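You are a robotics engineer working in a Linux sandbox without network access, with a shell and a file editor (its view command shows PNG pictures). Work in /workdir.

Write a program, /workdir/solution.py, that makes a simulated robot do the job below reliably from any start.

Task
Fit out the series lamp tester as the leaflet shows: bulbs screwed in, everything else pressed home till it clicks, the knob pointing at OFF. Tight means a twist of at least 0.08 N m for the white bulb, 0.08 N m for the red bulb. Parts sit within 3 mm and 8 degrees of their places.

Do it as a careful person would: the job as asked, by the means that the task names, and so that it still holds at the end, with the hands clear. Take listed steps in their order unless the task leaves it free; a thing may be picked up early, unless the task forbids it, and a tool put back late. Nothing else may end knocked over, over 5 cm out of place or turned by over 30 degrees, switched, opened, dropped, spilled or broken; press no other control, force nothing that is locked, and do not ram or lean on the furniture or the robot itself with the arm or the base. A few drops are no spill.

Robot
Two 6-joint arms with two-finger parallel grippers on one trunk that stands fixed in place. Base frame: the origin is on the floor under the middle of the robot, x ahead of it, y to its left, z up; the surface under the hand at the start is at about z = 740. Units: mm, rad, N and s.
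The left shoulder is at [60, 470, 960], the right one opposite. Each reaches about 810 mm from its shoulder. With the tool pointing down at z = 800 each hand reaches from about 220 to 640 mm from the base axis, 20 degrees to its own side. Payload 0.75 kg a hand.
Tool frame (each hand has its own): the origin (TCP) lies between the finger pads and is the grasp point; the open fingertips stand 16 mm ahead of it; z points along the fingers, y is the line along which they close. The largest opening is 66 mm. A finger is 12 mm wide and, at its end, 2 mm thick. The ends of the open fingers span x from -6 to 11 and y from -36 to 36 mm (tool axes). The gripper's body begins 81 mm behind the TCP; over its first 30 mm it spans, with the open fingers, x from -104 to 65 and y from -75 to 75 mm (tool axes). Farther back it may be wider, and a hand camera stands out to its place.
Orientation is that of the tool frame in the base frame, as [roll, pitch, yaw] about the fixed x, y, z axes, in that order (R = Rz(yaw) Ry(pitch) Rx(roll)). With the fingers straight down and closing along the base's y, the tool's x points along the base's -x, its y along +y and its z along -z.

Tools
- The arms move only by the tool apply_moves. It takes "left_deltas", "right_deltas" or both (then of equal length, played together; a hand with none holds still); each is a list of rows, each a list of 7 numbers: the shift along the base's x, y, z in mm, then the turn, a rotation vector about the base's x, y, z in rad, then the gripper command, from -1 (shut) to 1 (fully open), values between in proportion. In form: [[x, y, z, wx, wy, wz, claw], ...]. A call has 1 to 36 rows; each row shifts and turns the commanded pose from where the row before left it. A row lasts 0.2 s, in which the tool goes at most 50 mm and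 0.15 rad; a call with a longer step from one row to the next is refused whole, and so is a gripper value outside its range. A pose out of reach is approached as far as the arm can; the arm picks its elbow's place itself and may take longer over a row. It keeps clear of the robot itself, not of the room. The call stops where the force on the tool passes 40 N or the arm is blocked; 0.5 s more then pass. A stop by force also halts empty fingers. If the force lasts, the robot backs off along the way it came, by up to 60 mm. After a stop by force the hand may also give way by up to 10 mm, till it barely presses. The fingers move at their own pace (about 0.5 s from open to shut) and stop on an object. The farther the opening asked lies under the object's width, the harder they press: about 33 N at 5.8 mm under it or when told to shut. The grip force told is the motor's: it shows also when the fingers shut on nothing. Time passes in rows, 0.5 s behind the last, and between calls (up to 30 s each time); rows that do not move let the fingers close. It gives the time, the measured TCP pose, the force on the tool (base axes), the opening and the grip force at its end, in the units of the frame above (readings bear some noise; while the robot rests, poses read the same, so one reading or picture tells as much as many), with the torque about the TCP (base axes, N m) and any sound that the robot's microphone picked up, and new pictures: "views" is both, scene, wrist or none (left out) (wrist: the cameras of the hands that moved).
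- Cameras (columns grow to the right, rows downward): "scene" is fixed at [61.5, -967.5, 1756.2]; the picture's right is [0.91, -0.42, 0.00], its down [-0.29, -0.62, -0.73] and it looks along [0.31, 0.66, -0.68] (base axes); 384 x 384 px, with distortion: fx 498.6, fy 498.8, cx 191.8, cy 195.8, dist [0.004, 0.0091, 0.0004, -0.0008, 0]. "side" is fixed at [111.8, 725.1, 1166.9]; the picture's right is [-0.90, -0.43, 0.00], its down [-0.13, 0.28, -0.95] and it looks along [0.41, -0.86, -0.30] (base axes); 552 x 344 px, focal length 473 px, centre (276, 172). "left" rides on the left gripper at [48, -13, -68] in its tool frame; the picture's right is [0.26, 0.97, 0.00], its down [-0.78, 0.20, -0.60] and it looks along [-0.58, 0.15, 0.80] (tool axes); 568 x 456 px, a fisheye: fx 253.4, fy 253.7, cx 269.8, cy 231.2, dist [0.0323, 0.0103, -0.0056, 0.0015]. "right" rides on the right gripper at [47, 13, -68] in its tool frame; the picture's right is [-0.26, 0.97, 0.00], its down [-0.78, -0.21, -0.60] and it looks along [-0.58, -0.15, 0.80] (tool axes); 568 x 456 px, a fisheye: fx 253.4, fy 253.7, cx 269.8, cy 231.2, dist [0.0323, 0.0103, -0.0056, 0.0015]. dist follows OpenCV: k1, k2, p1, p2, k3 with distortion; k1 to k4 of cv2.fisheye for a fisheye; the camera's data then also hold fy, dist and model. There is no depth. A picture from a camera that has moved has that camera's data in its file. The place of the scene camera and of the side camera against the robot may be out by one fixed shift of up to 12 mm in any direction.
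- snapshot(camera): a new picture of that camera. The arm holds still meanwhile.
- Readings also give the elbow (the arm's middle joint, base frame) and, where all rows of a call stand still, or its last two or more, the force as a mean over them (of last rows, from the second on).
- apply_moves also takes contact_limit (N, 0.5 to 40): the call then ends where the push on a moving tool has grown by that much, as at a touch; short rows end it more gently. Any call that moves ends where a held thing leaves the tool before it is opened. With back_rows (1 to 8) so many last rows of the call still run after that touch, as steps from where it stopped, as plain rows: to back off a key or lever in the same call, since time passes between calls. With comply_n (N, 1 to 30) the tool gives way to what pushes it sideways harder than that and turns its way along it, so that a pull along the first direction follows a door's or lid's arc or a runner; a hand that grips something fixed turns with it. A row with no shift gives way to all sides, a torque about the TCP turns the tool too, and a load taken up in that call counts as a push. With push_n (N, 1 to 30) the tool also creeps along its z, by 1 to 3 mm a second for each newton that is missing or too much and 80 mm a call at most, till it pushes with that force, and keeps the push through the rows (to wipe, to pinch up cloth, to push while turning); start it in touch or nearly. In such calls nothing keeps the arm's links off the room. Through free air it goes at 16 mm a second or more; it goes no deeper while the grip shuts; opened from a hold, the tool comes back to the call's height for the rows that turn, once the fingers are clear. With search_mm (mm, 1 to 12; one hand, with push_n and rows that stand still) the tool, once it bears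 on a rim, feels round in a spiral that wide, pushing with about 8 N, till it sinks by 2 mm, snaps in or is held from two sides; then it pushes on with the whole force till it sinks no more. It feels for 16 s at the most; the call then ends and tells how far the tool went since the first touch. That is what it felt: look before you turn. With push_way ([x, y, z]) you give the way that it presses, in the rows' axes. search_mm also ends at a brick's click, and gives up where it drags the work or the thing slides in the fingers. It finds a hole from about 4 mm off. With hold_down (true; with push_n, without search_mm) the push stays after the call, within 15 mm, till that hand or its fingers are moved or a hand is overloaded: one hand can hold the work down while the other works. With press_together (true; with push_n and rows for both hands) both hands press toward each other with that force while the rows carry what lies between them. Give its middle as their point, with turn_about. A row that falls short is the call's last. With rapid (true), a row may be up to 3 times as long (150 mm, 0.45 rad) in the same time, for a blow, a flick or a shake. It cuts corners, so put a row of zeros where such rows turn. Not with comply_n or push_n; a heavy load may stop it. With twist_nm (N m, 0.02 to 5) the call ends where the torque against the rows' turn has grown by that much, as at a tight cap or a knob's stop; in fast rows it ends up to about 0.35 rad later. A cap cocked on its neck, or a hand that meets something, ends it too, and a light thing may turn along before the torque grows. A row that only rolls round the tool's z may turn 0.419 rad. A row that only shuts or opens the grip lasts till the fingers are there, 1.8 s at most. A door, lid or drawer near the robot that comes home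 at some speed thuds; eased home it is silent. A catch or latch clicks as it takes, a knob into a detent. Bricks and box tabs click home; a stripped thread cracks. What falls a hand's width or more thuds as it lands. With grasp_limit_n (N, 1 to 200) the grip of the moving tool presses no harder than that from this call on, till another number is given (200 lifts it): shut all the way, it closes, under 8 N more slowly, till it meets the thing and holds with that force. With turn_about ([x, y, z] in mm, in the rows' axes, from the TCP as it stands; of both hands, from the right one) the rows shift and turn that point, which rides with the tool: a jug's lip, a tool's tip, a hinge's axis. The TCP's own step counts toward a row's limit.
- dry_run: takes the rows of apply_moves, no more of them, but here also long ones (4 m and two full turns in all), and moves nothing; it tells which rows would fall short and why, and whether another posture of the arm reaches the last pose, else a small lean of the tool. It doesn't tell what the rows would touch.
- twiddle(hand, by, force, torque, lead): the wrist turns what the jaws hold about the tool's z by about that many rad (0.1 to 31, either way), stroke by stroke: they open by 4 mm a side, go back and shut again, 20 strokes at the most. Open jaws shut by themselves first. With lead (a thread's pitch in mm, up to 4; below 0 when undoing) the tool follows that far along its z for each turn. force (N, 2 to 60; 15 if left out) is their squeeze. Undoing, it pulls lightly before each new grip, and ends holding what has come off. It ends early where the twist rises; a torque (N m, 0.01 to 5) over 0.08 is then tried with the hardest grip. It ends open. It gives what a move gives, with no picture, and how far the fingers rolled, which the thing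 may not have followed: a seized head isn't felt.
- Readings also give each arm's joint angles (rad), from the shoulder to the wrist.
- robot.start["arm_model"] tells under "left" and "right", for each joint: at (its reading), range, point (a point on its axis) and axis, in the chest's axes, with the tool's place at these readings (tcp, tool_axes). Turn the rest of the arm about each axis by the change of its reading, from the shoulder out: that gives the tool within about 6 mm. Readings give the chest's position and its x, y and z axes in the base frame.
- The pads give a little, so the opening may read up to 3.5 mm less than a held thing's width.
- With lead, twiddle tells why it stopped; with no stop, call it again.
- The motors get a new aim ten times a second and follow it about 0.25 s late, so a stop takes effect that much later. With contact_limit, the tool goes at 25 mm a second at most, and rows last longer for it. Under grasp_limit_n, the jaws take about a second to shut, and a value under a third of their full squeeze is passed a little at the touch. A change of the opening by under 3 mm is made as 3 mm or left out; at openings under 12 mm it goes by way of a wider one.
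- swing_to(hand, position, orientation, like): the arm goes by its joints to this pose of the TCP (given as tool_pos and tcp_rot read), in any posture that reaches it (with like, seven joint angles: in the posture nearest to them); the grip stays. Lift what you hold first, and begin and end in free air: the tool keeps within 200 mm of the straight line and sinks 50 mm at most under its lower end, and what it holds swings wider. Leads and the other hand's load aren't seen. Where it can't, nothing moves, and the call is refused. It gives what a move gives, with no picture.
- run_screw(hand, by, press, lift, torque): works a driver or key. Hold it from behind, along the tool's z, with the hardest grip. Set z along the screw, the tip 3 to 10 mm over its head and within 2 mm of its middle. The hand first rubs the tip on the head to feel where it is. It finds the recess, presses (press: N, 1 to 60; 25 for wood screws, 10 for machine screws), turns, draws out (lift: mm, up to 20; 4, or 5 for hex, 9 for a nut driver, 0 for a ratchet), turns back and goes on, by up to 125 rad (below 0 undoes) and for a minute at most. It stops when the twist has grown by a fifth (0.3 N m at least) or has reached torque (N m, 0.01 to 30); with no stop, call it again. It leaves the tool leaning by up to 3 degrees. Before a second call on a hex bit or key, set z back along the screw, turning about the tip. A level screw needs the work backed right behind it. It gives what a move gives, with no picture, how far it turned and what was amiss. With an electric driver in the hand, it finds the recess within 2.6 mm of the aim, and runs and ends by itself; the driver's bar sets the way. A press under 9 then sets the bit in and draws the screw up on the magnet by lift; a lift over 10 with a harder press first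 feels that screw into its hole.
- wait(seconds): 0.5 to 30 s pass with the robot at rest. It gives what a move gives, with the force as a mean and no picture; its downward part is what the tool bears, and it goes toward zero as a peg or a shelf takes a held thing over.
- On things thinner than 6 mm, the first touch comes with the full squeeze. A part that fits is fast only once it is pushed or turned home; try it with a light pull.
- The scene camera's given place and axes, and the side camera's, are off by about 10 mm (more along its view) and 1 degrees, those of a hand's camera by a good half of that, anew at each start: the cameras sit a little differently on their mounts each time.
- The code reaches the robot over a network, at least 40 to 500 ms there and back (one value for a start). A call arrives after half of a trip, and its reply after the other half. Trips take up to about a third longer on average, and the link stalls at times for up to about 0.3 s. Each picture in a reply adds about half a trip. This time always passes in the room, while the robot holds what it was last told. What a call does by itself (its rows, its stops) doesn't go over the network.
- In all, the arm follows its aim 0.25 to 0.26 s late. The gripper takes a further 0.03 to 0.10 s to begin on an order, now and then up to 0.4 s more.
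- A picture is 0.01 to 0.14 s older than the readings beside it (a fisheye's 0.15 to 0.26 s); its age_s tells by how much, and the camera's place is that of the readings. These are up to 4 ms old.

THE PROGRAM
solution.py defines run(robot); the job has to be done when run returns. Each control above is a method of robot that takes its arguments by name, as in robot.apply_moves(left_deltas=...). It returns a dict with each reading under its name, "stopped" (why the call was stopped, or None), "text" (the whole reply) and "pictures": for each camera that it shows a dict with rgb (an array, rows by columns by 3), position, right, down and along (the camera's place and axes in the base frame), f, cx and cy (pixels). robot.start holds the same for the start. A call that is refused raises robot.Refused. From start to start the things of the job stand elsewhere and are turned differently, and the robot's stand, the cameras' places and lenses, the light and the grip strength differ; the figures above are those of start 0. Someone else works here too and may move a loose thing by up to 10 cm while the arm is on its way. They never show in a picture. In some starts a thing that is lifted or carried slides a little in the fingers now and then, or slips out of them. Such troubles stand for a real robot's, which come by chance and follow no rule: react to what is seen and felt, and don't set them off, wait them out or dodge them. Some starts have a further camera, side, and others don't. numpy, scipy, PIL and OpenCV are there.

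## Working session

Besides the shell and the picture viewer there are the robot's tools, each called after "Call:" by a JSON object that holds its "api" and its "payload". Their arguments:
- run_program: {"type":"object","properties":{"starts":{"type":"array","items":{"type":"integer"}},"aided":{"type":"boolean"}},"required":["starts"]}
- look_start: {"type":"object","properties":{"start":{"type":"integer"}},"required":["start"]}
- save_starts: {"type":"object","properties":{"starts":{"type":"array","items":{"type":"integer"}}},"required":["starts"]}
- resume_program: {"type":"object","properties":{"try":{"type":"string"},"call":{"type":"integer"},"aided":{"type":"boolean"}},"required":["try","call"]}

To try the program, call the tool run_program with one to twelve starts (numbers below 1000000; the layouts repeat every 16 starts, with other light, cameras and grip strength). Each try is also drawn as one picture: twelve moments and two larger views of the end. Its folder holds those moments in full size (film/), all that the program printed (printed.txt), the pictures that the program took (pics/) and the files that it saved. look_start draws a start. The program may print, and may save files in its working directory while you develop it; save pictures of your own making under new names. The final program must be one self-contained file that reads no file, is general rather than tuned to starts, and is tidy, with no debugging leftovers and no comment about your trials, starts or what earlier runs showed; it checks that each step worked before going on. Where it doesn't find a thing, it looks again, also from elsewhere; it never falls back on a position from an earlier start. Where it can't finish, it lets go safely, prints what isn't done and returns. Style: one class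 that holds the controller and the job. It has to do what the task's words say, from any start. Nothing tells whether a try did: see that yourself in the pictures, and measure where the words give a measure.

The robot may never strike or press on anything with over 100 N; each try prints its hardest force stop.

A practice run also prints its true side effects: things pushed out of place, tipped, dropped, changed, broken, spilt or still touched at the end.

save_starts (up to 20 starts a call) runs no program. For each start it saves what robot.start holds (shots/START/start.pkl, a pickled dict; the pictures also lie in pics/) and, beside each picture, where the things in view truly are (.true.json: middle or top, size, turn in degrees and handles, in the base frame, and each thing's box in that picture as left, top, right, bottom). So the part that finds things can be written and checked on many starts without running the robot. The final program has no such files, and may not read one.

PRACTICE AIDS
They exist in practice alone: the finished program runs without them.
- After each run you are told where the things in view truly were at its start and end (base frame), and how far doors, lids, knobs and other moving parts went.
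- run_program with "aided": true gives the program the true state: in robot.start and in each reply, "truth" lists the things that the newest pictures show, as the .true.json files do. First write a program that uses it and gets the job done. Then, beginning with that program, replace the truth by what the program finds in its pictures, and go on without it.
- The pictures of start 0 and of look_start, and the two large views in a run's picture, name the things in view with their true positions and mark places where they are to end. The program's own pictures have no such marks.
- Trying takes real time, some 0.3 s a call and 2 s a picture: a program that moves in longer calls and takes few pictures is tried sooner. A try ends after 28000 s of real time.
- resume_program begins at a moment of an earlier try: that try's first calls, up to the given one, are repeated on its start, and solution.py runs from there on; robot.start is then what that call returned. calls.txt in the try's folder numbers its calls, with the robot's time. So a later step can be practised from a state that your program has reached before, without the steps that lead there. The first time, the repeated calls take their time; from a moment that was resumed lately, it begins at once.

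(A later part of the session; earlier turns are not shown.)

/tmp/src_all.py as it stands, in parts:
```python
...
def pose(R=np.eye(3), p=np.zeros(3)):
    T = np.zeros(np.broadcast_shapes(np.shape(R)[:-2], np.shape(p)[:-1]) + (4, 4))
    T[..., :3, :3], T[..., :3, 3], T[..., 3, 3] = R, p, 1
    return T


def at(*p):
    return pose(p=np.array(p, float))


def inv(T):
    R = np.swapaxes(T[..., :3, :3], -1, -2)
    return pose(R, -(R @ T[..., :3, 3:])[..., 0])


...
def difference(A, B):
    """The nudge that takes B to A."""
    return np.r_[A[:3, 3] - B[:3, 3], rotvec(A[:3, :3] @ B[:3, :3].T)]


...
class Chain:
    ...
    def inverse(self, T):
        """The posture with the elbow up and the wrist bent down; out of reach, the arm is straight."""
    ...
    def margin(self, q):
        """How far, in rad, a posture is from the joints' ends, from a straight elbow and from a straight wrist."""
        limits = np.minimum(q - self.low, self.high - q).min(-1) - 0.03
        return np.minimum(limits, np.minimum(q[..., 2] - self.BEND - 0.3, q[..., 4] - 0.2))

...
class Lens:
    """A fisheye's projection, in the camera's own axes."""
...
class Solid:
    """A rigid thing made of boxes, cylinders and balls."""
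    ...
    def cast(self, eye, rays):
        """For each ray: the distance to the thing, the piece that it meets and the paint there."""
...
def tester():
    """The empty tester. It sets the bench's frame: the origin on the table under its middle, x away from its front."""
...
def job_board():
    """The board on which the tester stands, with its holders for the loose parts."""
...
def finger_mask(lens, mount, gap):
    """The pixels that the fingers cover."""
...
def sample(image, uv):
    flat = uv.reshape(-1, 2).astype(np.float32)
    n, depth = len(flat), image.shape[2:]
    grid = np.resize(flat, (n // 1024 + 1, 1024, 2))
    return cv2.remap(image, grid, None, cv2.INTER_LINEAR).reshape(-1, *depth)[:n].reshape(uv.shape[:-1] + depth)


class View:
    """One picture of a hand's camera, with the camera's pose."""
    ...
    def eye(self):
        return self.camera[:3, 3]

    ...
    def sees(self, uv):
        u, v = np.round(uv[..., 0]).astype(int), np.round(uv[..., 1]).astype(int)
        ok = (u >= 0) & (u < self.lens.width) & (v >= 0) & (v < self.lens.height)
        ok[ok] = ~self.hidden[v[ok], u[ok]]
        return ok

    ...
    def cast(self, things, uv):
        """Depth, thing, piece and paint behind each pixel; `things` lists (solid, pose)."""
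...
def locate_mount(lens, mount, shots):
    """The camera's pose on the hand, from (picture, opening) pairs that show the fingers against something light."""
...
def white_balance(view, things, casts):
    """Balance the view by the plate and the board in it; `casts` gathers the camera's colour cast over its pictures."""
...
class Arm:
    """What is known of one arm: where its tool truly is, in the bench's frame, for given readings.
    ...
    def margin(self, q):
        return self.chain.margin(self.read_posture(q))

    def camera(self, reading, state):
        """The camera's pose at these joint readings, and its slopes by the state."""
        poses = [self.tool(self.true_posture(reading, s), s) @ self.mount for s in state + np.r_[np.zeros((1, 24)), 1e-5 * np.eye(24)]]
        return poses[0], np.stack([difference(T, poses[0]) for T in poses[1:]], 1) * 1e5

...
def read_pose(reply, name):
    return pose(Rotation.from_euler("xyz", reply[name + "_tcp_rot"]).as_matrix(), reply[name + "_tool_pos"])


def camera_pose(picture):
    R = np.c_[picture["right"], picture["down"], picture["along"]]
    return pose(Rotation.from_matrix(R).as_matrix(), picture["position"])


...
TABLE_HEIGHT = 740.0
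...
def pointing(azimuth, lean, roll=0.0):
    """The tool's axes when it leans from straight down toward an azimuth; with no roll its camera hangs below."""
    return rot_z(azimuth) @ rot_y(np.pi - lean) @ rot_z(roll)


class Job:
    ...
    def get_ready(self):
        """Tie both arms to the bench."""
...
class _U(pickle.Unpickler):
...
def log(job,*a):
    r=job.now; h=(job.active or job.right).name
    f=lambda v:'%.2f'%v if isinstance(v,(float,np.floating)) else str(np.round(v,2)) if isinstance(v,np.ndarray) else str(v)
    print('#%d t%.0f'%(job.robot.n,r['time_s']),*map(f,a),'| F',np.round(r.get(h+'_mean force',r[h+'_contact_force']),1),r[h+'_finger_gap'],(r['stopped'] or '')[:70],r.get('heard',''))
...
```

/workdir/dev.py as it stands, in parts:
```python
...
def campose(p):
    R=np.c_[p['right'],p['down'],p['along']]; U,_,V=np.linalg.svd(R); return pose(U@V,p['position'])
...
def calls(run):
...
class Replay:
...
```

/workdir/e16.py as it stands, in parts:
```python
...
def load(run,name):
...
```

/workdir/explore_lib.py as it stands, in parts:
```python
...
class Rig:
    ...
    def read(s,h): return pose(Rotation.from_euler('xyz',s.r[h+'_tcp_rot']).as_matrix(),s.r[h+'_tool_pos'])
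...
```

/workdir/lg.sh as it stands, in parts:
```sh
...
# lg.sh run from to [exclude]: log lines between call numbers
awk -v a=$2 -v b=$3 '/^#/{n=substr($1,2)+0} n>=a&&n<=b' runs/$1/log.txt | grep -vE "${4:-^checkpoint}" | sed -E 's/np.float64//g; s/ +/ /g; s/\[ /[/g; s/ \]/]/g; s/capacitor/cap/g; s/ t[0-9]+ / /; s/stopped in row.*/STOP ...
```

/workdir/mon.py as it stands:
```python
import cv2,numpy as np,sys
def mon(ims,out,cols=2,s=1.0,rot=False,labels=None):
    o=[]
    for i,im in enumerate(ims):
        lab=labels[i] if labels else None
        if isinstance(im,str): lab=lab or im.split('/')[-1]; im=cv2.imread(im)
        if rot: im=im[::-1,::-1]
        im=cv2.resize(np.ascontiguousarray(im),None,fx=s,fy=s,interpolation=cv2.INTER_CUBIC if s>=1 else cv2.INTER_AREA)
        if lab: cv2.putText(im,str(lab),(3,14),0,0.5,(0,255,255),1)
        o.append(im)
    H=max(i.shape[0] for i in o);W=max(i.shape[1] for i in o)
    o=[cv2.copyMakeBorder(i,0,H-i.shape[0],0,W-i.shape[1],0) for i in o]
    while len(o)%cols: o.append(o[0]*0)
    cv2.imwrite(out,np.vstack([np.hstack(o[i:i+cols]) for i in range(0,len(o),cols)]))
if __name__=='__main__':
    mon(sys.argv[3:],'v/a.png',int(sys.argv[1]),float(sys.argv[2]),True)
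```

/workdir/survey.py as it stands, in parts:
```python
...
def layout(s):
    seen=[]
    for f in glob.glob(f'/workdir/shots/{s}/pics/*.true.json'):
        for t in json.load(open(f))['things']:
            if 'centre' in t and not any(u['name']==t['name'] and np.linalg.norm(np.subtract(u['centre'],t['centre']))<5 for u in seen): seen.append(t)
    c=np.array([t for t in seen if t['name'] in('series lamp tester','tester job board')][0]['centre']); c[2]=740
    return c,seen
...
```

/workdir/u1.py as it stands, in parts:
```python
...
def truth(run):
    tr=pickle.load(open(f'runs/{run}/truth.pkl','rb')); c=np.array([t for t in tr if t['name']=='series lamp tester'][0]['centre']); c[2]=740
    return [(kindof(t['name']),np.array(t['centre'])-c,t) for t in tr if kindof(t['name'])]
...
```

View /workdir/v/a.png

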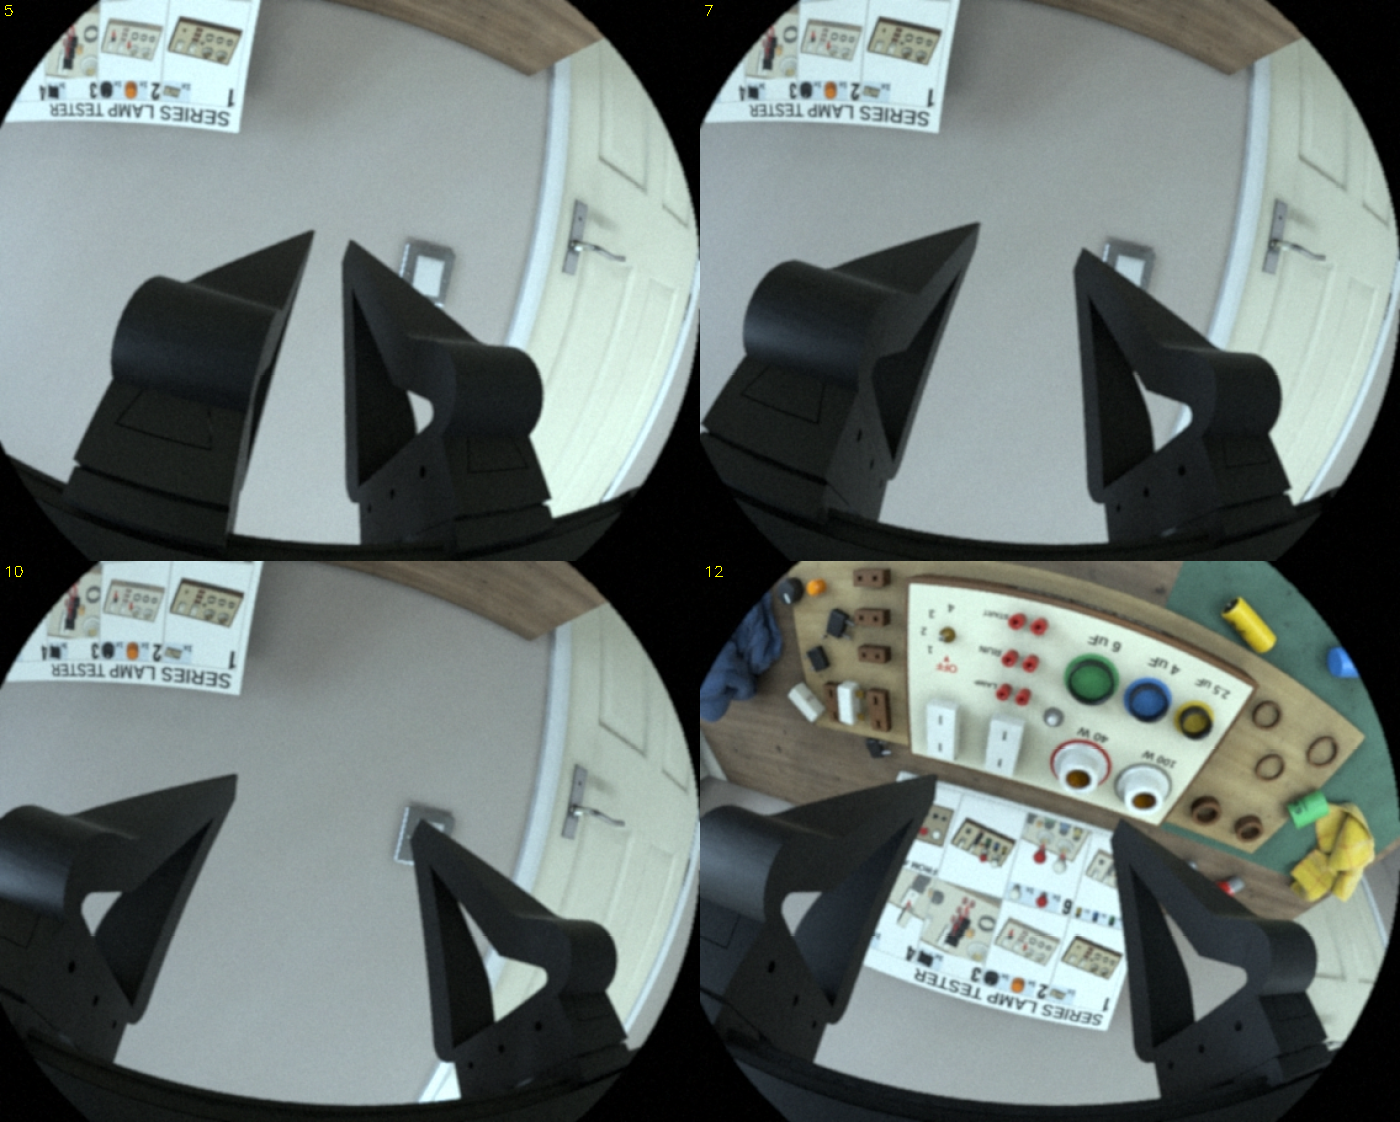

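```bash
cd /workdir; cat > e22.py <<'EOF'
from dev import *
import dev
r=Replay('039_start129'); job=Job(r)
pv,lc=dev.plan_view,dev.locate_camera
def pv2(view,*a):
    out=pv(view,*a); print('plan',out[0],out[1][:3,3],np.degrees(np.arctan2(out[1][1,0],out[1][0,0]))); return out
def lc2(view,*a):
    out=lc(view,*a); print('locate',out[1],view.camera[:3,3]); return out
dev.plan_view,dev.locate_camera=pv2,lc2
try: job.get_ready()
except Trouble as t: print(t)
for arm in job.arms:
    for x, y in ((440, 80), (440, -20), (400, 220), (480, 120)):
        reach = pose(pointing(-0.5 * arm.side, 0.35, -0.5 * arm.side), [x, y * arm.side, TABLE_HEIGHT + 270])
        q=arm.chain.inverse(reach); print(arm.name,x,y,q,arm.margin(q))
    for lean, height in ((65, 390), (80, 430), (50, 390)):
        q=arm.chain.inverse(pose(pointing(0, np.radians(lean)), [540, 400 * arm.side, TABLE_HEIGHT + height])); print(lean,q,arm.margin(q))
EOF
python3 e22.py
```

```text
plan 0.4207229 [ 674. -310.  740.] 32.0
locate 0.0304018480181253 [-59.33 495.87 337.03]
locate 0.037634109863274895 [-56.92 494.5  338.35]
out of reach
left 440 80 [ 0.84  0.43  1.17 -0.12  1.21  0.86] 0.67648923406521
left 440 -20 [ 0.96  0.97  0.2  -0.15  1.66  0.92] -0.30000000000000004
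left 400 220 [ 0.66  0.    1.78 -0.06  1.02  0.68] 0.8166871974745646
left 480 120 [ 0.72  0.43  1.17 -0.08  1.2   0.74] 0.6750005782753146
65 [ 0.23 -0.16  1.9  -0.66  0.34  0.73] 0.14279052524461994
80 [ 0.24 -0.2   1.98 -1.68  0.24  1.72] 0.039832556584599665
50 [ 0.21 -0.08  1.67 -0.25  0.71  0.33] 0.5057358469604429
right 440 80 [ 0.84  0.43  1.17 -0.12  1.21  0.86] 0.67648923406521
right 440 -20 [ 0.96  0.97  0.2  -0.15  1.66  0.92] -0.30000000000000004
right 400 220 [ 0.66  0.    1.78 -0.06  1.02  0.68] 0.8166871974745646
right 480 120 [ 0.72  0.43  1.17 -0.08  1.2   0.74] 0.6750005782753146
65 [ 0.23 -0.16  1.9  -0.66  0.34  0.73] 0.14279052524461994
80 [ 0.24 -0.2   1.98 -1.68  0.24  1.72] 0.039832556584599665
50 [ 0.21 -0.08  1.67 -0.25  0.71  0.33] 0.5057358469604429
```

Call:
{"api": "save_starts", "payload": {"starts": [1000,1001,1002,1003,1004,1005,1006,1007,1008,1009,1010,1011,1012,1013,1014,1015,1016,1017,1018,129]}}

```text
shots/1000: start.pkl, pics/000_scene.true.json, pics/000_right.true.json, pics/000_left.true.json, pics/000_side.true.json
shots/1001: start.pkl, pics/000_scene.true.json, pics/000_right.true.json, pics/000_left.true.json, pics/000_side.true.json
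shots/1002: start.pkl, pics/000_scene.true.json, pics/000_right.true.json, pics/000_left.true.json, pics/000_side.true.json
shots/1003: start.pkl, pics/000_scene.true.json, pics/000_right.true.json, pics/000_left.true.json, pics/000_side.true.json
shots/1004: start.pkl, pics/000_scene.true.json, pics/000_right.true.json, pics/000_left.true.json, pics/000_side.true.json
shots/1005: start.pkl, pics/000_scene.true.json, pics/000_right.true.json, pics/000_left.true.json, pics/000_side.true.json
shots/1006: start.pkl, pics/000_scene.true.json, pics/000_right.true.json, pics/000_left.true.json, pics/000_side.true.json
shots/1007: start.pkl, pics/000_scene.true.json, pics/000_right.true.json, pics/000_left.true.json, pics/000_side.true.json
shots/1008: start.pkl, pics/000_scene.true.json, pics/000_right.true.json, pics/000_left.true.json, pics/000_side.true.json
shots/1009: start.pkl, pics/000_scene.true.json, pics/000_right.true.json, pics/000_left.true.json, pics/000_side.true.json
shots/1010: start.pkl, pics/000_scene.true.json, pics/000_right.true.json, pics/000_left.true.json, pics/000_side.true.json
shots/1011: start.pkl, pics/000_scene.true.json, pics/000_right.true.json, pics/000_left.true.json, pics/000_side.true.json
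shots/1012: start.pkl, pics/000_scene.true.json, pics/000_right.true.json, pics/000_left.true.json, pics/000_side.true.json
shots/1013: start.pkl, pics/000_scene.true.json, pics/000_right.true.json, pics/000_left.true.json, pics/000_side.true.json
shots/1014: start.pkl, pics/000_scene.true.json, pics/000_right.true.json, pics/000_left.true.json, pics/000_side.true.json
shots/1015: start.pkl, pics/000_scene.true.json, pics/000_right.true.json, pics/000_left.true.json, pics/000_side.true.json
shots/1016: start.pkl, pics/000_scene.true.json, pics/000_right.true.json, pics/000_left.true.json, pics/000_side.true.json
shots/1017: start.pkl, pics/000_scene.true.json, pics/000_right.true.json, pics/000_left.true.json, pics/000_side.true.json
shots/1018: start.pkl, pics/000_scene.true.json, pics/000_right.true.json, pics/000_left.true.json, pics/000_side.true.json
shots/129: start.pkl, pics/000_scene.true.json, pics/000_right.true.json, pics/000_left.true.json, pics/000_side.true.json
```

```bash
cd /workdir; cat > e23.py <<'EOF'
"""cast, exposure, noise and blur of the hands' cameras, by start"""
from dev import *
TP={}
for k in range(16):
    for f in glob.glob(f'shots/{k}/pics/000_scene.true.json'):
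        t=json.load(open(f)); t=t if isinstance(t,list) else t.get('things',t)
        TP[k]=[x for x in t if 'series lamp tester' in str(x)][0]
bench=Solid(tester().pieces+job_board().pieces)
def tpose(s):
    m=TP[s%16]['middle']; return at(m[0],m[1],740)
def first(s):
    for d in [f'shots/{s}']+sorted(glob.glob(f'runs/*_start{s}')):
        if os.path.exists(d+'/pics/000_left.png'): return d
def picture(d,h):
    p=json.load(open(f'{d}/pics/000_{h}.json')); p['rgb']=cv2.imread(f'{d}/pics/000_{h}.png')[...,::-1].copy(); return p
def stats(s,h):
    p=picture(first(s),h); L=Lens(p); cam=inv(tpose(s))@campose(p)
    fing=np.uint8(p['rgb'].max(-1)<0)
    v=View(p['rgb'],L,cam,finger_mask(L,MOUNT[h],66),np.ones(3))
    uv=L.pixels[::3,::3].reshape(-1,2); uv=uv[v.sees(uv)]
    paint=v.cast([(bench,np.eye(4))],uv)[3]; c=sample(v.raw,uv)
    if (paint==CREAM).sum()<200: return None
    m=np.median(c[paint==CREAM],0); g=np.log(m/[215,202,167])
    grey=p['rgb'][...,1].astype(np.float32); hp=grey-cv2.GaussianBlur(grey,(0,0),1.0)
    noise=1.48*np.median(np.abs(sample(hp,uv)[paint==CREAM]))
    gx=np.hypot(cv2.Sobel(grey,-1,1,0),cv2.Sobel(grey,-1,0,1)); b=cv2.GaussianBlur(grey,(0,0),1.5); gb=np.hypot(cv2.Sobel(b,-1,1,0),cv2.Sobel(b,-1,0,1))
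    sharp=np.percentile(gx,99)/np.percentile(gb,99)
    return np.r_[g[0]-g[1],g[2]-g[1],g[1],noise,sharp]
st=pickle.load(open('shots/0/start.pkl','rb')); MOUNT={h:inv(read_pose(st,h))@campose(st['pictures'][h]) for h in ('left','right')}
if __name__=='__main__':
    S=pickle.load(open('v/casts.pkl','rb')) if os.path.exists('v/casts.pkl') else {}
    starts=sorted({int(d.split('/')[1]) for d in glob.glob('shots/*')}|{int(d.split('start')[1]) for d in glob.glob('runs/*_start*') if d.split('start')[1].isdigit()})
    for s in starts:
        for h in ('left','right'):
            if (s,h) not in S and first(s): S[s,h]=stats(s,h)
    pickle.dump(S,open('v/casts.pkl','wb'))
    K=[k for k in S if S[k] is not None]; A=np.array([S[k] for k in K]); print(len(K),len(S))
    np.set_printoptions(precision=3)
    print(np.percentile(A,[0,5,25,50,75,95,100],axis=0)); print(S[129,'left'],S[129,'right'])
    for j,name in enumerate(('r-g','b-g','exp','noise','sharp')):
        o=A[:,j].argsort(); print(name,[(K[i][0],K[i][1][0],round(A[i,j],2)) for i in np.r_[o[:5],o[-5:]]])
EOF
python3 e23.py 2>&1 | sed 's/np.float64//g'
```

```text
Traceback (most recent call last):
  File "/workdir/e23.py", line 7, in <module>
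    TP[k]=[x for x in t if 'series lamp tester' in str(x)][0]
          ~~~~~~~~~~~~~~~~~~~~~~~~~~~~~~~~~~~~~~~~~~~~~~~~^^^
IndexError: list index out of range
```

```bash
cd /workdir; head -c 600 shots/0/pics/000_scene.true.json; echo; ls shots | tr '\n' ' '; cat survey.py | head -20
```

```text
{"time_s": 0.0, "things": [{"name": "white bulb", "centre": [590.0, 219.0, 769.0], "size": [45.0, 45.0, 74.0], "yaw": 25.0, "tilt": 78, "foot_top_z": [735.0, 802.0], "box": [162, 139, 185, 153]}, {"name": "red bulb", "centre": [674.0, 241.0, 768.0], "size": [45.0, 45.0, 74.0], "yaw": 176.0, "tilt": 78, "foot_top_z": [733.0, 802.0], "box": [184, 130, 205, 143]}, {"name": "china fuse carrier", "centre": [670.0, -437.0, 757.0], "size": [22.0, 56.0, 34.0], "yaw": -90.0, "tilt": 103, "foot_top_z": [740.0, 775.0], "box": [303, 281, 328, 296]}, {"name": "china fuse carrier", "centre": [630.0, -365.0,
0 1 10 1000 1001 1002 1003 1004 1005 1006 1007 1008 1009 1010 1011 1012 1013 1014 1015 1016 1017 1018 11 12 129 13 14 15 2 3 4 5 6 7 8 9 import json,glob,numpy as np
def layout(s):
    seen=[]
    for f in glob.glob(f'/workdir/shots/{s}/pics/*.true.json'):
        for t in json.load(open(f))['things']:
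            if 'centre' in t and not any(u['name']==t['name'] and np.linalg.norm(np.subtract(u['centre'],t['centre']))<5 for u in seen): seen.append(t)
    c=np.array([t for t in seen if t['name'] in('series lamp tester','tester job board')][0]['centre']); c[2]=740
    return c,seen
if __name__=='__main__':
  for s in range(16):
    try: c,seen=layout(s)
    except IndexError: print(s,'?'); continue
    o=[]
    for w,a in (('lens','Le'),('knob','K'),('link','Li'),('fuse','F'),('green test','G'),('blue test','B'),('yellow test','Y'),('red bulb','R'),('white bulb','W')):
        for t in seen:
            if w in t['name']: p=np.array(t['centre'])-c; o.append('%s%d,%d/%d'%(a,*p[:2],t['tilt']))
    print(s,c[:2].astype(int),' '.join(o))
```

```bash
cd /workdir; python3 - <<'EOF'
s=open('e23.py').read()
a=s.index('TP={}'); b=s.index('bench=')
s=s[:a]+"from survey import layout\nTP={k:layout(k)[0] for k in range(16)}\n"+s[b:]
s=s.replace("m=TP[s%16]['middle']","m=TP[s%16]")
open('e23.py','w').write(s)
EOF
python3 e23.py 2>&1 | sed 's/np.float64//g'
```

```text
Traceback (most recent call last):
  File "/workdir/e23.py", line 4, in <module>
    TP={k:layout(k)[0] for k in range(16)}
          ~~~~~~^^^
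  File "/workdir/survey.py", line 7, in layout
    c=np.array([t for t in seen if t['name'] in('series lamp tester','tester job board')][0]['centre']); c[2]=740
               ~~~~~~~~~~~~~~~~~~~~~~~~~~~~~~~~~~~~~~~~~~~~~~~~~~~~~~~~~~~~~~~~~~~~~~~~~~^^^
IndexError: list index out of range
```

```bash
cd /workdir; python3 - <<'EOF'
s=open('e23.py').read()
s=s.replace("TP={k:layout(k)[0] for k in range(16)}","""TP={11:(560,85),12:(510,135),13:(510,85),14:(510,135),15:(510,-65),0:(560,-65),1:(510,85),2:(510,-65)}
for k in [*range(16),*range(1000,1016)]:
    with suppress(IndexError): TP.setdefault(k%16,layout(k)[0])
assert len(TP)==16,TP.keys()""")
open('e23.py','w').write(s)
EOF
python3 e23.py 2>&1 | sed 's/np.float64//g'
```

```text
Traceback (most recent call last):
  File "/workdir/e23.py", line 7, in <module>
    assert len(TP)==16,TP.keys()
           ^^^^^^^^^^^
AssertionError: dict_keys([11, 12, 13, 14, 15, 0, 1, 2, 4, 5, 6, 7, 8, 9, 10])
```

```bash
cd /workdir; grep -ho '"name": "[^"]*", "centre": \[[^]]*\]' shots/3/pics/*.true.json shots/1011/pics/*.true.json | sort -u | cut -c1-90 | head -40; python3 - <<'EOF'
import pickle
t=pickle.load(open('/workdir/runs/021_start3/truth.pkl','rb')); print(str(t)[:100]); print([x['centre'] for x in t if 'tester' in x.get('name','')])
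EOF
```

```text
"name": "black shorting link", "centre": [387.0, -171.0, 755.0]
"name": "black shorting link", "centre": [581.0, -246.0, 755.0]
"name": "black shorting link", "centre": [651.0, -207.0, 751.0]
"name": "blue test capacitor", "centre": [319.0, 233.0, 755.0]
"name": "bright starting coil", "centre": [465.0, -770.0, 774.0]
"name": "bright starting coil", "centre": [535.0, -720.0, 774.0]
"name": "china fuse carrier", "centre": [516.0, -213.0, 760.0]
"name": "china fuse carrier", "centre": [664.0, -146.0, 757.0]
"name": "dark running coil", "centre": [465.0, -620.0, 774.0]
"name": "dark running coil", "centre": [465.0, -720.0, 774.0]
"name": "green test capacitor", "centre": [535.0, 416.0, 767.0]
"name": "orange neon lens", "centre": [518.0, -312.0, 750.0]
"name": "red bulb", "centre": [676.0, 488.0, 760.0]
"name": "regulator knob", "centre": [407.0, -287.0, 754.0]
"name": "white bulb", "centre": [585.0, 310.0, 786.0]
"name": "yellow test capacitor", "centre": [324.0, 317.0, 752.0]
[{'name': 'white bulb', 'centre': [585.0, 310.0, 786.0], 'size': [45.0, 45.0, 74.0], 'yaw': -90.0, '
[[510.0, 85.0, 782.0], [510.0, 85.0, 753.0], [759.0, 109.0, 873.0]]
```

```bash
cd /workdir; sed -i 's/^TP={11:/TP={3:(510,85),11:/' e23.py; python3 e23.py 2>&1 | sed 's/np.float64//g'
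```

```text
216 222
[[-0.159 -0.19  -0.866  0.736  1.448]
 [-0.026 -0.037 -0.221  1.376  1.501]
 [ 0.013 -0.015 -0.088  2.109  1.671]
 [ 0.038 -0.001  0.006  2.694  1.81 ]
 [ 0.056  0.017  0.076  3.398  1.949]
 [ 0.084  0.037  0.177  4.507  2.13 ]
 [ 0.238  0.13   0.233  5.982  2.193]]
[-0.159  0.13   0.168  2.464  1.5  ] [ 0.034  0.027 -0.046  2.668  1.505]
r-g [(129, 'l', (-0.16)), (1018, 'r', (-0.06)), (13, 'r', (-0.06)), (46, 'r', (-0.06)), (63, 'l', (-0.06)), (1016, 'r', (0.12)), (1017, 'l', (0.13)), (37, 'r', (0.13)), (64, 'r', (0.23)), (126, 'r', (0.24))]
b-g [(126, 'r', (-0.19)), (64, 'r', (-0.16)), (1001, 'l', (-0.06)), (1016, 'r', (-0.06)), (130, 'r', (-0.05)), (46, 'r', (0.06)), (13, 'r', (0.06)), (63, 'l', (0.09)), (1018, 'r', (0.13)), (129, 'l', (0.13))]
exp [(64, 'r', (-0.87)), (126, 'r', (-0.81)), (69, 'l', (-0.42)), (126, 'l', (-0.32)), (1017, 'l', (-0.32)), (63, 'l', (0.23)), (124, 'r', (0.23)), (13, 'r', (0.23)), (46, 'r', (0.23)), (1018, 'r', (0.23))]
noise [(1018, 'r', (0.74)), (1017, 'r', (0.95)), (46, 'r', (0.95)), (81, 'r', (1.21)), (47, 'l', (1.22)), (1002, 'l', (5.54)), (27, 'l', (5.69)), (41, 'l', (5.7)), (1017, 'l', (5.79)), (80, 'l', (5.98))]
sharp [(18, 'r', (1.45)), (68, 'r', (1.45)), (1002, 'r', (1.48)), (60, 'r', (1.49)), (87, 'l', (1.49)), (1010, 'r', (2.16)), (78, 'l', (2.17)), (54, 'l', (2.19)), (63, 'r', (2.19)), (35, 'l', (2.19))]
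```

```bash
cd /workdir; cat > e24.py <<'EOF'
from e23 import *
ims=[]
for a in sys.argv[1:]:
    s,h=int(a[:-1]),{'l':'left','r':'right'}[a[-1]]
    im=cv2.resize(picture(first(s),h)['rgb'][...,::-1],(350,281),interpolation=cv2.INTER_AREA); cv2.putText(im,a,(3,15),0,0.5,(0,255,255),1); ims.append(im)
while len(ims)%4: ims.append(0*ims[0])
cv2.imwrite('v/a.png',np.vstack([np.hstack(ims[i:i+4]) for i in range(0,len(ims),4)]))
EOF
python3 e24.py 129l 129r 1018r 1017l 1016r 37r 64r 126r 69l 63l 1001l 80l
```

```text
(no output)
```

View /workdir/v/a.png

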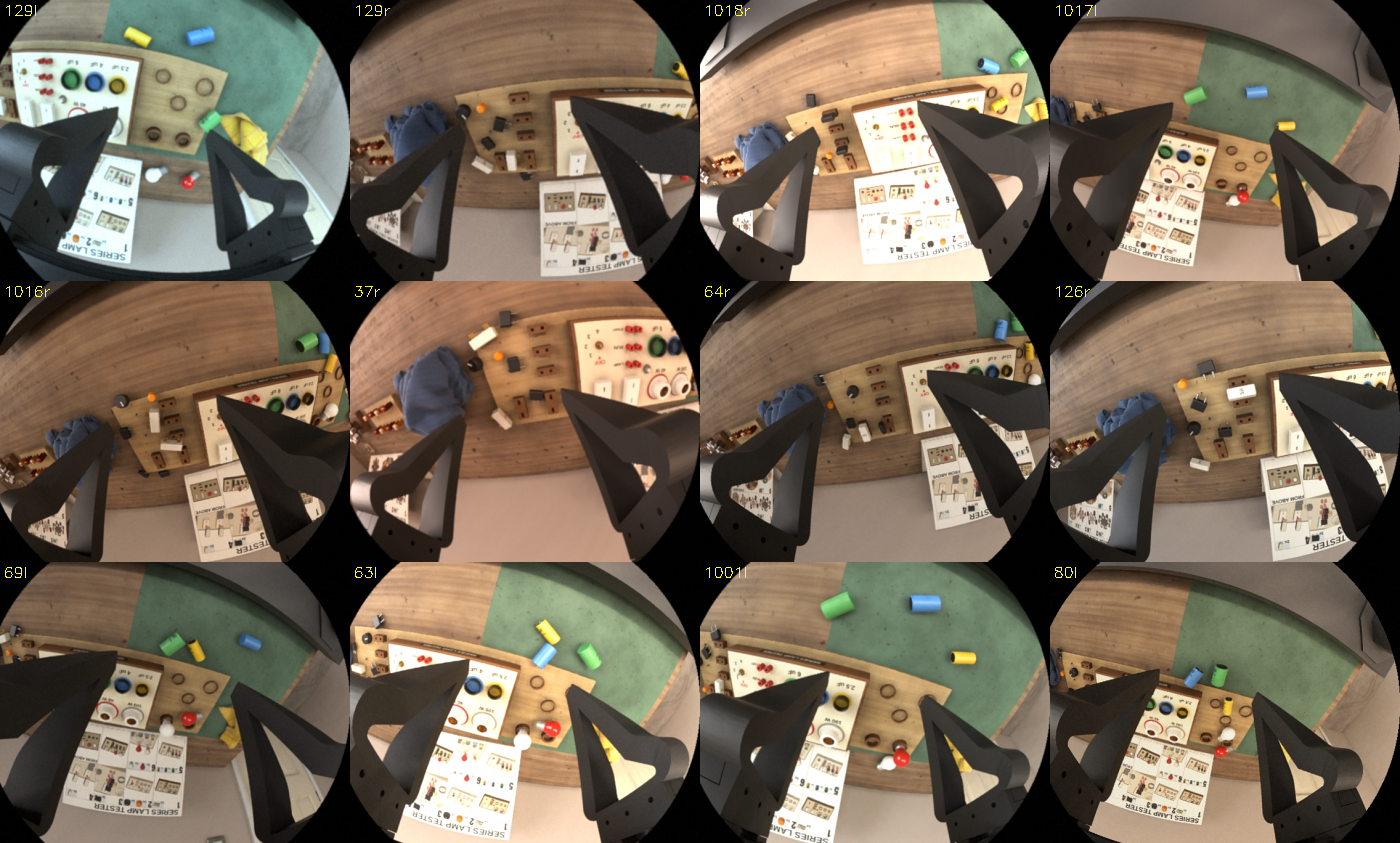

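```bash
cd /workdir; cat > e25.py <<'EOF'
from dev import *
np.set_printoptions(precision=3)
for s in (129,0,1,1000,1001,1002,1003,1017):
    st=pickle.load(open(f'shots/{s}/start.pkl','rb'))
    for h in ('left',):
        p=st['pictures'][h]; M=inv(read_pose(st,h))@campose(p)
        print(s,h,M[:3,3],M[:3,2],{k:(np.round(v,3).tolist() if k!='model' else v) for k,v in p.items() if k not in('rgb','position','right','down','along')},p['rgb'].shape, st[h+'_tool_pos'])
r=Replay('039_start129'); job=Job(r)
try: job.get_ready()
except Trouble: pass
print(difference(job.left.mount,job.left.given_mount))
import gzip
from dev import _U
for f in sorted(glob.glob('runs/03[589]_start*/')):
    fs=sorted(glob.glob(f+'state_*.pkl'))
    if fs:
        with gzip.open(fs[0],'rb') as g: j=_U(g).load()
        print(f[5:],*[np.r_[difference(a.mount,a.given_mount)[:3],np.log(a.gain/a.gain[1])[::2]].round(2) for a in j.arms])
EOF
python3 e25.py
```

```text
129 left [ 47.702 -12.062 -67.546] [-0.577  0.153  0.802] {'f': 253.4, 'cx': 269.8, 'cy': 231.2, 'fy': 253.7, 'dist': [0.032, 0.01, -0.006, 0.002], 'model': 'fisheye', 'age_s': 0.21} (456, 568, 3) [425.4, 286.1, 1023.0]
0 left [ 47.126 -12.487 -67.577] [-0.577  0.152  0.803] {'f': 253.4, 'cx': 269.8, 'cy': 231.2, 'fy': 253.7, 'dist': [0.032, 0.01, -0.006, 0.002], 'model': 'fisheye', 'age_s': 0.224} (456, 568, 3) [335.7, 110.1, 1030.6]
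1 left [ 47.137 -12.715 -67.62 ] [-0.576  0.154  0.802] {'f': 253.4, 'cx': 269.8, 'cy': 231.2, 'fy': 253.7, 'dist': [0.032, 0.01, -0.006, 0.002], 'model': 'fisheye', 'age_s': 0.2} (456, 568, 3) [342.1, 240.3, 999.1]
1000 left [ 47.401 -12.677 -67.777] [-0.576  0.152  0.803] {'f': 253.4, 'cx': 269.8, 'cy': 231.2, 'fy': 253.7, 'dist': [0.032, 0.01, -0.006, 0.002], 'model': 'fisheye', 'age_s': 0.186} (456, 568, 3) [327.8, 132.8, 1022.8]
1001 left [ 46.876 -12.304 -68.105] [-0.575  0.152  0.804] {'f': 253.4, 'cx': 269.8, 'cy': 231.2, 'fy': 253.7, 'dist': [0.032, 0.01, -0.006, 0.002], 'model': 'fisheye', 'age_s': 0.235} (456, 568, 3) [392.0, 141.9, 974.1]
1002 left [ 47.261 -12.415 -67.48 ] [-0.577  0.154  0.802] {'f': 253.4, 'cx': 269.8, 'cy': 231.2, 'fy': 253.7, 'dist': [0.032, 0.01, -0.006, 0.002], 'model': 'fisheye', 'age_s': 0.228} (456, 568, 3) [271.3, 101.0, 1084.1]
1003 left [ 47.764 -12.389 -67.632] [-0.577  0.153  0.802] {'f': 253.4, 'cx': 269.8, 'cy': 231.2, 'fy': 253.7, 'dist': [0.032, 0.01, -0.006, 0.002], 'model': 'fisheye', 'age_s': 0.238} (456, 568, 3) [342.5, 241.7, 1070.6]
1017 left [ 46.999 -12.238 -67.94 ] [-0.576  0.151  0.803] {'f': 253.4, 'cx': 269.8, 'cy': 231.2, 'fy': 253.7, 'dist': [0.032, 0.01, -0.006, 0.002], 'model': 'fisheye', 'age_s': 0.184} (456, 568, 3) [269.1, 106.8, 1072.0]
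[  7.41   -0.63  -12.026   0.002   0.002  -0.007]
035_start64/ [ 1.15 -3.45 -3.8  -0.02  0.  ] [-5.64 -6.97 -0.89 -0.04 -0.01]
035_start65/ [-6.46  0.17  2.05 -0.03 -0.02] [-10.9   -5.13   3.37  -0.04  -0.01]
035_start66/ [-1.01  3.7  -4.4   0.   -0.03] [-3.85 -1.56 -0.76 -0.06  0.01]
035_start67/ [-3.31  1.39 -1.42 -0.05  0.02] [-2.46 -4.35 -5.19 -0.   -0.03]
035_start68/ [ -4.14  -2.27 -11.06  -0.01  -0.03] [-10.42  -5.19   9.09  -0.03  -0.03]
035_start69/ [-13.17  -2.04   9.61  -0.04  -0.01] [ 0.3  -1.8  -1.5  -0.06 -0.02]
035_start70/ [-1.34  3.03 -3.21 -0.01 -0.02] [ 6.48  1.47 -9.05  0.   -0.05]
035_start71/ [-5.44  0.69  7.72 -0.06  0.02] [ 0.52 -1.56  0.7  -0.07  0.01]
038_start107/ [ 1.68  2.34 -0.53 -0.06 -0.01] [-4.47 -1.88 -3.67 -0.04 -0.02]
038_start91/ [-0.62 -3.36  0.04 -0.02 -0.01] [-3.75 -1.89 -3.42 -0.01  0.  ]
039_start123/ [-1.27  2.32 -0.95 -0.07  0.01] [ 0.72  2.54 -1.02 -0.02 -0.03]
039_start124/ [-0.09 -5.4  -5.65 -0.05 -0.  ] [ 3.87  0.66  4.62 -0.04 -0.02]
039_start125/ [-2.85 -2.2   6.43 -0.06  0.  ] [ 0.01  2.42 -0.96 -0.02 -0.02]
039_start126/ [-2.59  3.38  2.26 -0.02 -0.01] [-7.94 -3.35  8.15 -0.   -0.03]
039_start127/ [-6.53  2.42  6.15 -0.05  0.02] [ 6.77 -0.77 -8.2  -0.04  0.  ]
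039_start128/ [-2.8  -1.68 -0.6  -0.07  0.03] [ 2.61  4.34 -2.07 -0.05 -0.01]
039_start130/ [ 1.71 -4.6  -0.16  0.   -0.04] [-4.3  -3.98  1.27 -0.1   0.04]
```

```bash
cd /workdir; cat > e26.py <<'EOF'
"""gather the first overhead pictures of the dev runs"""
from dev import *
import dev
def head(run,n=60):
    out=[]
    with open(f'/workdir/runs/{run}/calls.pkl','rb') as f:
        while len(out)<n:
            try: e=pickle.load(f)
            except (EOFError,pickle.UnpicklingError): break
            if e[0]!='note': out.append(e)
    return out
D=[]
for d in sorted(glob.glob('runs/0[23][0-9]_start*/calls.pkl')):
    run=d.split('/')[1]
    if int(run[:3])<21: continue
    c=head(run); start=c[0][2]
    if 'arm_model' not in start or start['time_s']>0: continue
    for h in ('left','right'):
        pics=[(e[2]['pictures'][h],c[i-1][2]) for i,e in enumerate(c) if e[0]=='snapshot' and h in e[2]['pictures']][:4]
        if len(pics)<4: continue
        D.append(dict(run=run,hand=h,start=start,pics=[(p,r[h+'_finger_gap']) for p,r in pics]))
dec=lambda p:dict(p,rgb=cv2.imdecode(np.frombuffer(p['rgb'],np.uint8),1))
out=[]
for d in D:
    st=dict(d['start']); st['pictures']={d['hand']:dec(st['pictures'][d['hand']])}
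    arm=Arm(d['hand'],st); pics=[(dec(p),g) for p,g in d['pics']]
    mount,found=locate_mount(arm.lens,arm.mount,[(p['rgb'],g) for p,g in pics[:3]])
    p,gap=d['pics'][3]
    out.append(dict(run=d['run'],hand=d['hand'],pic=p,gap=gap,mount=mount,found=found,camera=camera_pose(p)@inv(arm.given_mount)@mount))
pickle.dump(out,open('v/firsts.pkl','wb')); print(len(out),np.percentile([o['found'] for o in out],[0,2,10,50]))
EOF
time python3 e26.py
```

```text
155 [0.52 0.57 0.62 0.69]
real	0m22.249s
user	0m20.298s
sys	0m0.764s
```

```bash
cd /workdir; cat > e27.py <<'EOF'
from e23 import *
F=pickle.load(open('v/firsts.pkl','rb')); L={h:Lens(st['pictures'][h]) for h in MOUNT}
things=[(tester(),np.eye(4)),(job_board(),np.eye(4))]
def view(o,gain=np.ones(3),cast=1):
    rgb=cv2.imdecode(np.frombuffer(o['pic']['rgb'],np.uint8),1)
    return View(np.uint8(np.clip(rgb*np.float32(cast),0,255)),L[o['hand']],o['camera'],finger_mask(L[o['hand']],o['mount'],round(o['gap'])),gain)
if __name__=='__main__':
  R=[]
  for o in F:
    v=view(o); s=int(o['run'].split('start')[1]); v.camera=inv(tpose(s))@v.camera
    g=np.log(white_balance(v,things,[])); hue=lambda c:np.log(c/c[1])[::2]
    fing=cv2.erode(v.fingers,np.ones((15,15),np.uint8))>0; fing&=~v.lens.rim
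    px=v.raw[~v.hidden].astype(float); b=px.mean(1); ok=px.max(1)<250
    R.append(np.r_[g[1]-g[::2],hue(v.raw[fing].mean(0)),hue(px.mean(0)),hue(px[ok&(b>np.percentile(b[ok],85))].mean(0)),-g[1],np.log(px[:,1].mean()),(~ok).mean()])
  R=np.array(R); np.set_printoptions(precision=3)
  for n,j in (('fingers',2),('grey',4),('bright',6)):
    d=R[:,j:j+2]-R[:,:2]; print(n,np.median(d,0),d.std(0),np.abs(d-np.median(d,0)).max(0),'129:',(d-np.median(d,0))[[o['run']=='039_start129' for o in F]])
  print(np.percentile(R[:,[0,1,8,9,10]],[0,5,50,95,100],axis=0)); print(R[[o['run']=='039_start129' for o in F]])
EOF
python3 e27.py
```

```text
fingers [ 0.071 -0.128] [0.019 0.02 ] [0.06  0.119] 129: [[-0.054  0.032]]
grey [ 0.09  -0.203] [0.019 0.017] [0.083 0.085] 129: [[-0.003 -0.024]]
bright [ 0.038 -0.143] [0.016 0.021] [0.059 0.112] 129: [[ 0.017 -0.034]]
[[-0.16  -0.052 -0.3    4.53   0.   ]
 [-0.001 -0.033 -0.21   4.758  0.   ]
 [ 0.04   0.005 -0.028  4.912  0.002]
 [ 0.084  0.048  0.161  5.093  0.21 ]
 [ 0.233  0.148  0.242  5.138  0.252]]
[[-0.16   0.148 -0.143  0.052 -0.073 -0.08  -0.105 -0.029  0.11   5.017  0.052]]
```

```bash
cd /workdir; cat >> e27.py <<'EOF'
  for i in np.r_[np.argsort(R[:,0])[[0,1,2,-3,-2,-1]],np.argsort(-np.abs(R[:,4]-R[:,0]-0.09))[:4]]: print(F[i]['run'],F[i]['hand'],R[i])
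  print(np.median(R[:,9]-R[:,8]),(R[:,9]-R[:,8]).std())
  idx=np.r_[np.argsort(R[:,0])[[0,-1,-2]],np.argsort(R[:,10])[-1:]]
  cv2.imwrite('v/a.png',np.hstack([cv2.resize(view(F[i]).raw[...,::-1],(350,281),interpolation=cv2.INTER_AREA) for i in idx]))
EOF
python3 e27.py | tail -11
```

```text
039_start129 left [-0.16   0.148 -0.143  0.052 -0.073 -0.08  -0.105 -0.029  0.11   5.017  0.052]
024_start39 left [-0.044  0.032  0.02  -0.083  0.039 -0.18   0.006 -0.108  0.065  4.977  0.005]
025_start35 right [-0.032  0.006  0.052 -0.113  0.069 -0.157 -0.004 -0.107 -0.062  4.868  0.   ]
021_start5 right [ 0.102 -0.018  0.129 -0.15   0.138 -0.217  0.118 -0.186  0.1    5.112  0.238]
025_start36 left [ 0.116 -0.052  0.216 -0.206  0.205 -0.275  0.156 -0.193 -0.212  4.735  0.   ]
024_start37 right [ 0.233 -0.043  0.244 -0.173  0.239 -0.245  0.219 -0.207 -0.005  5.007  0.216]
024_start37 right [ 0.233 -0.043  0.244 -0.173  0.239 -0.245  0.219 -0.207 -0.005  5.007  0.216]
021_start5 right [ 0.102 -0.018  0.129 -0.15   0.138 -0.217  0.118 -0.186  0.1    5.112  0.238]
035_start65 right [ 0.082  0.009  0.127 -0.133  0.124 -0.168  0.1   -0.151  0.055  5.046  0.166]
030_start49 right [ 0.094 -0.014  0.14  -0.138  0.142 -0.183  0.117 -0.161  0.019  5.014  0.168]
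4.939007570350193 0.039535699495346945
```

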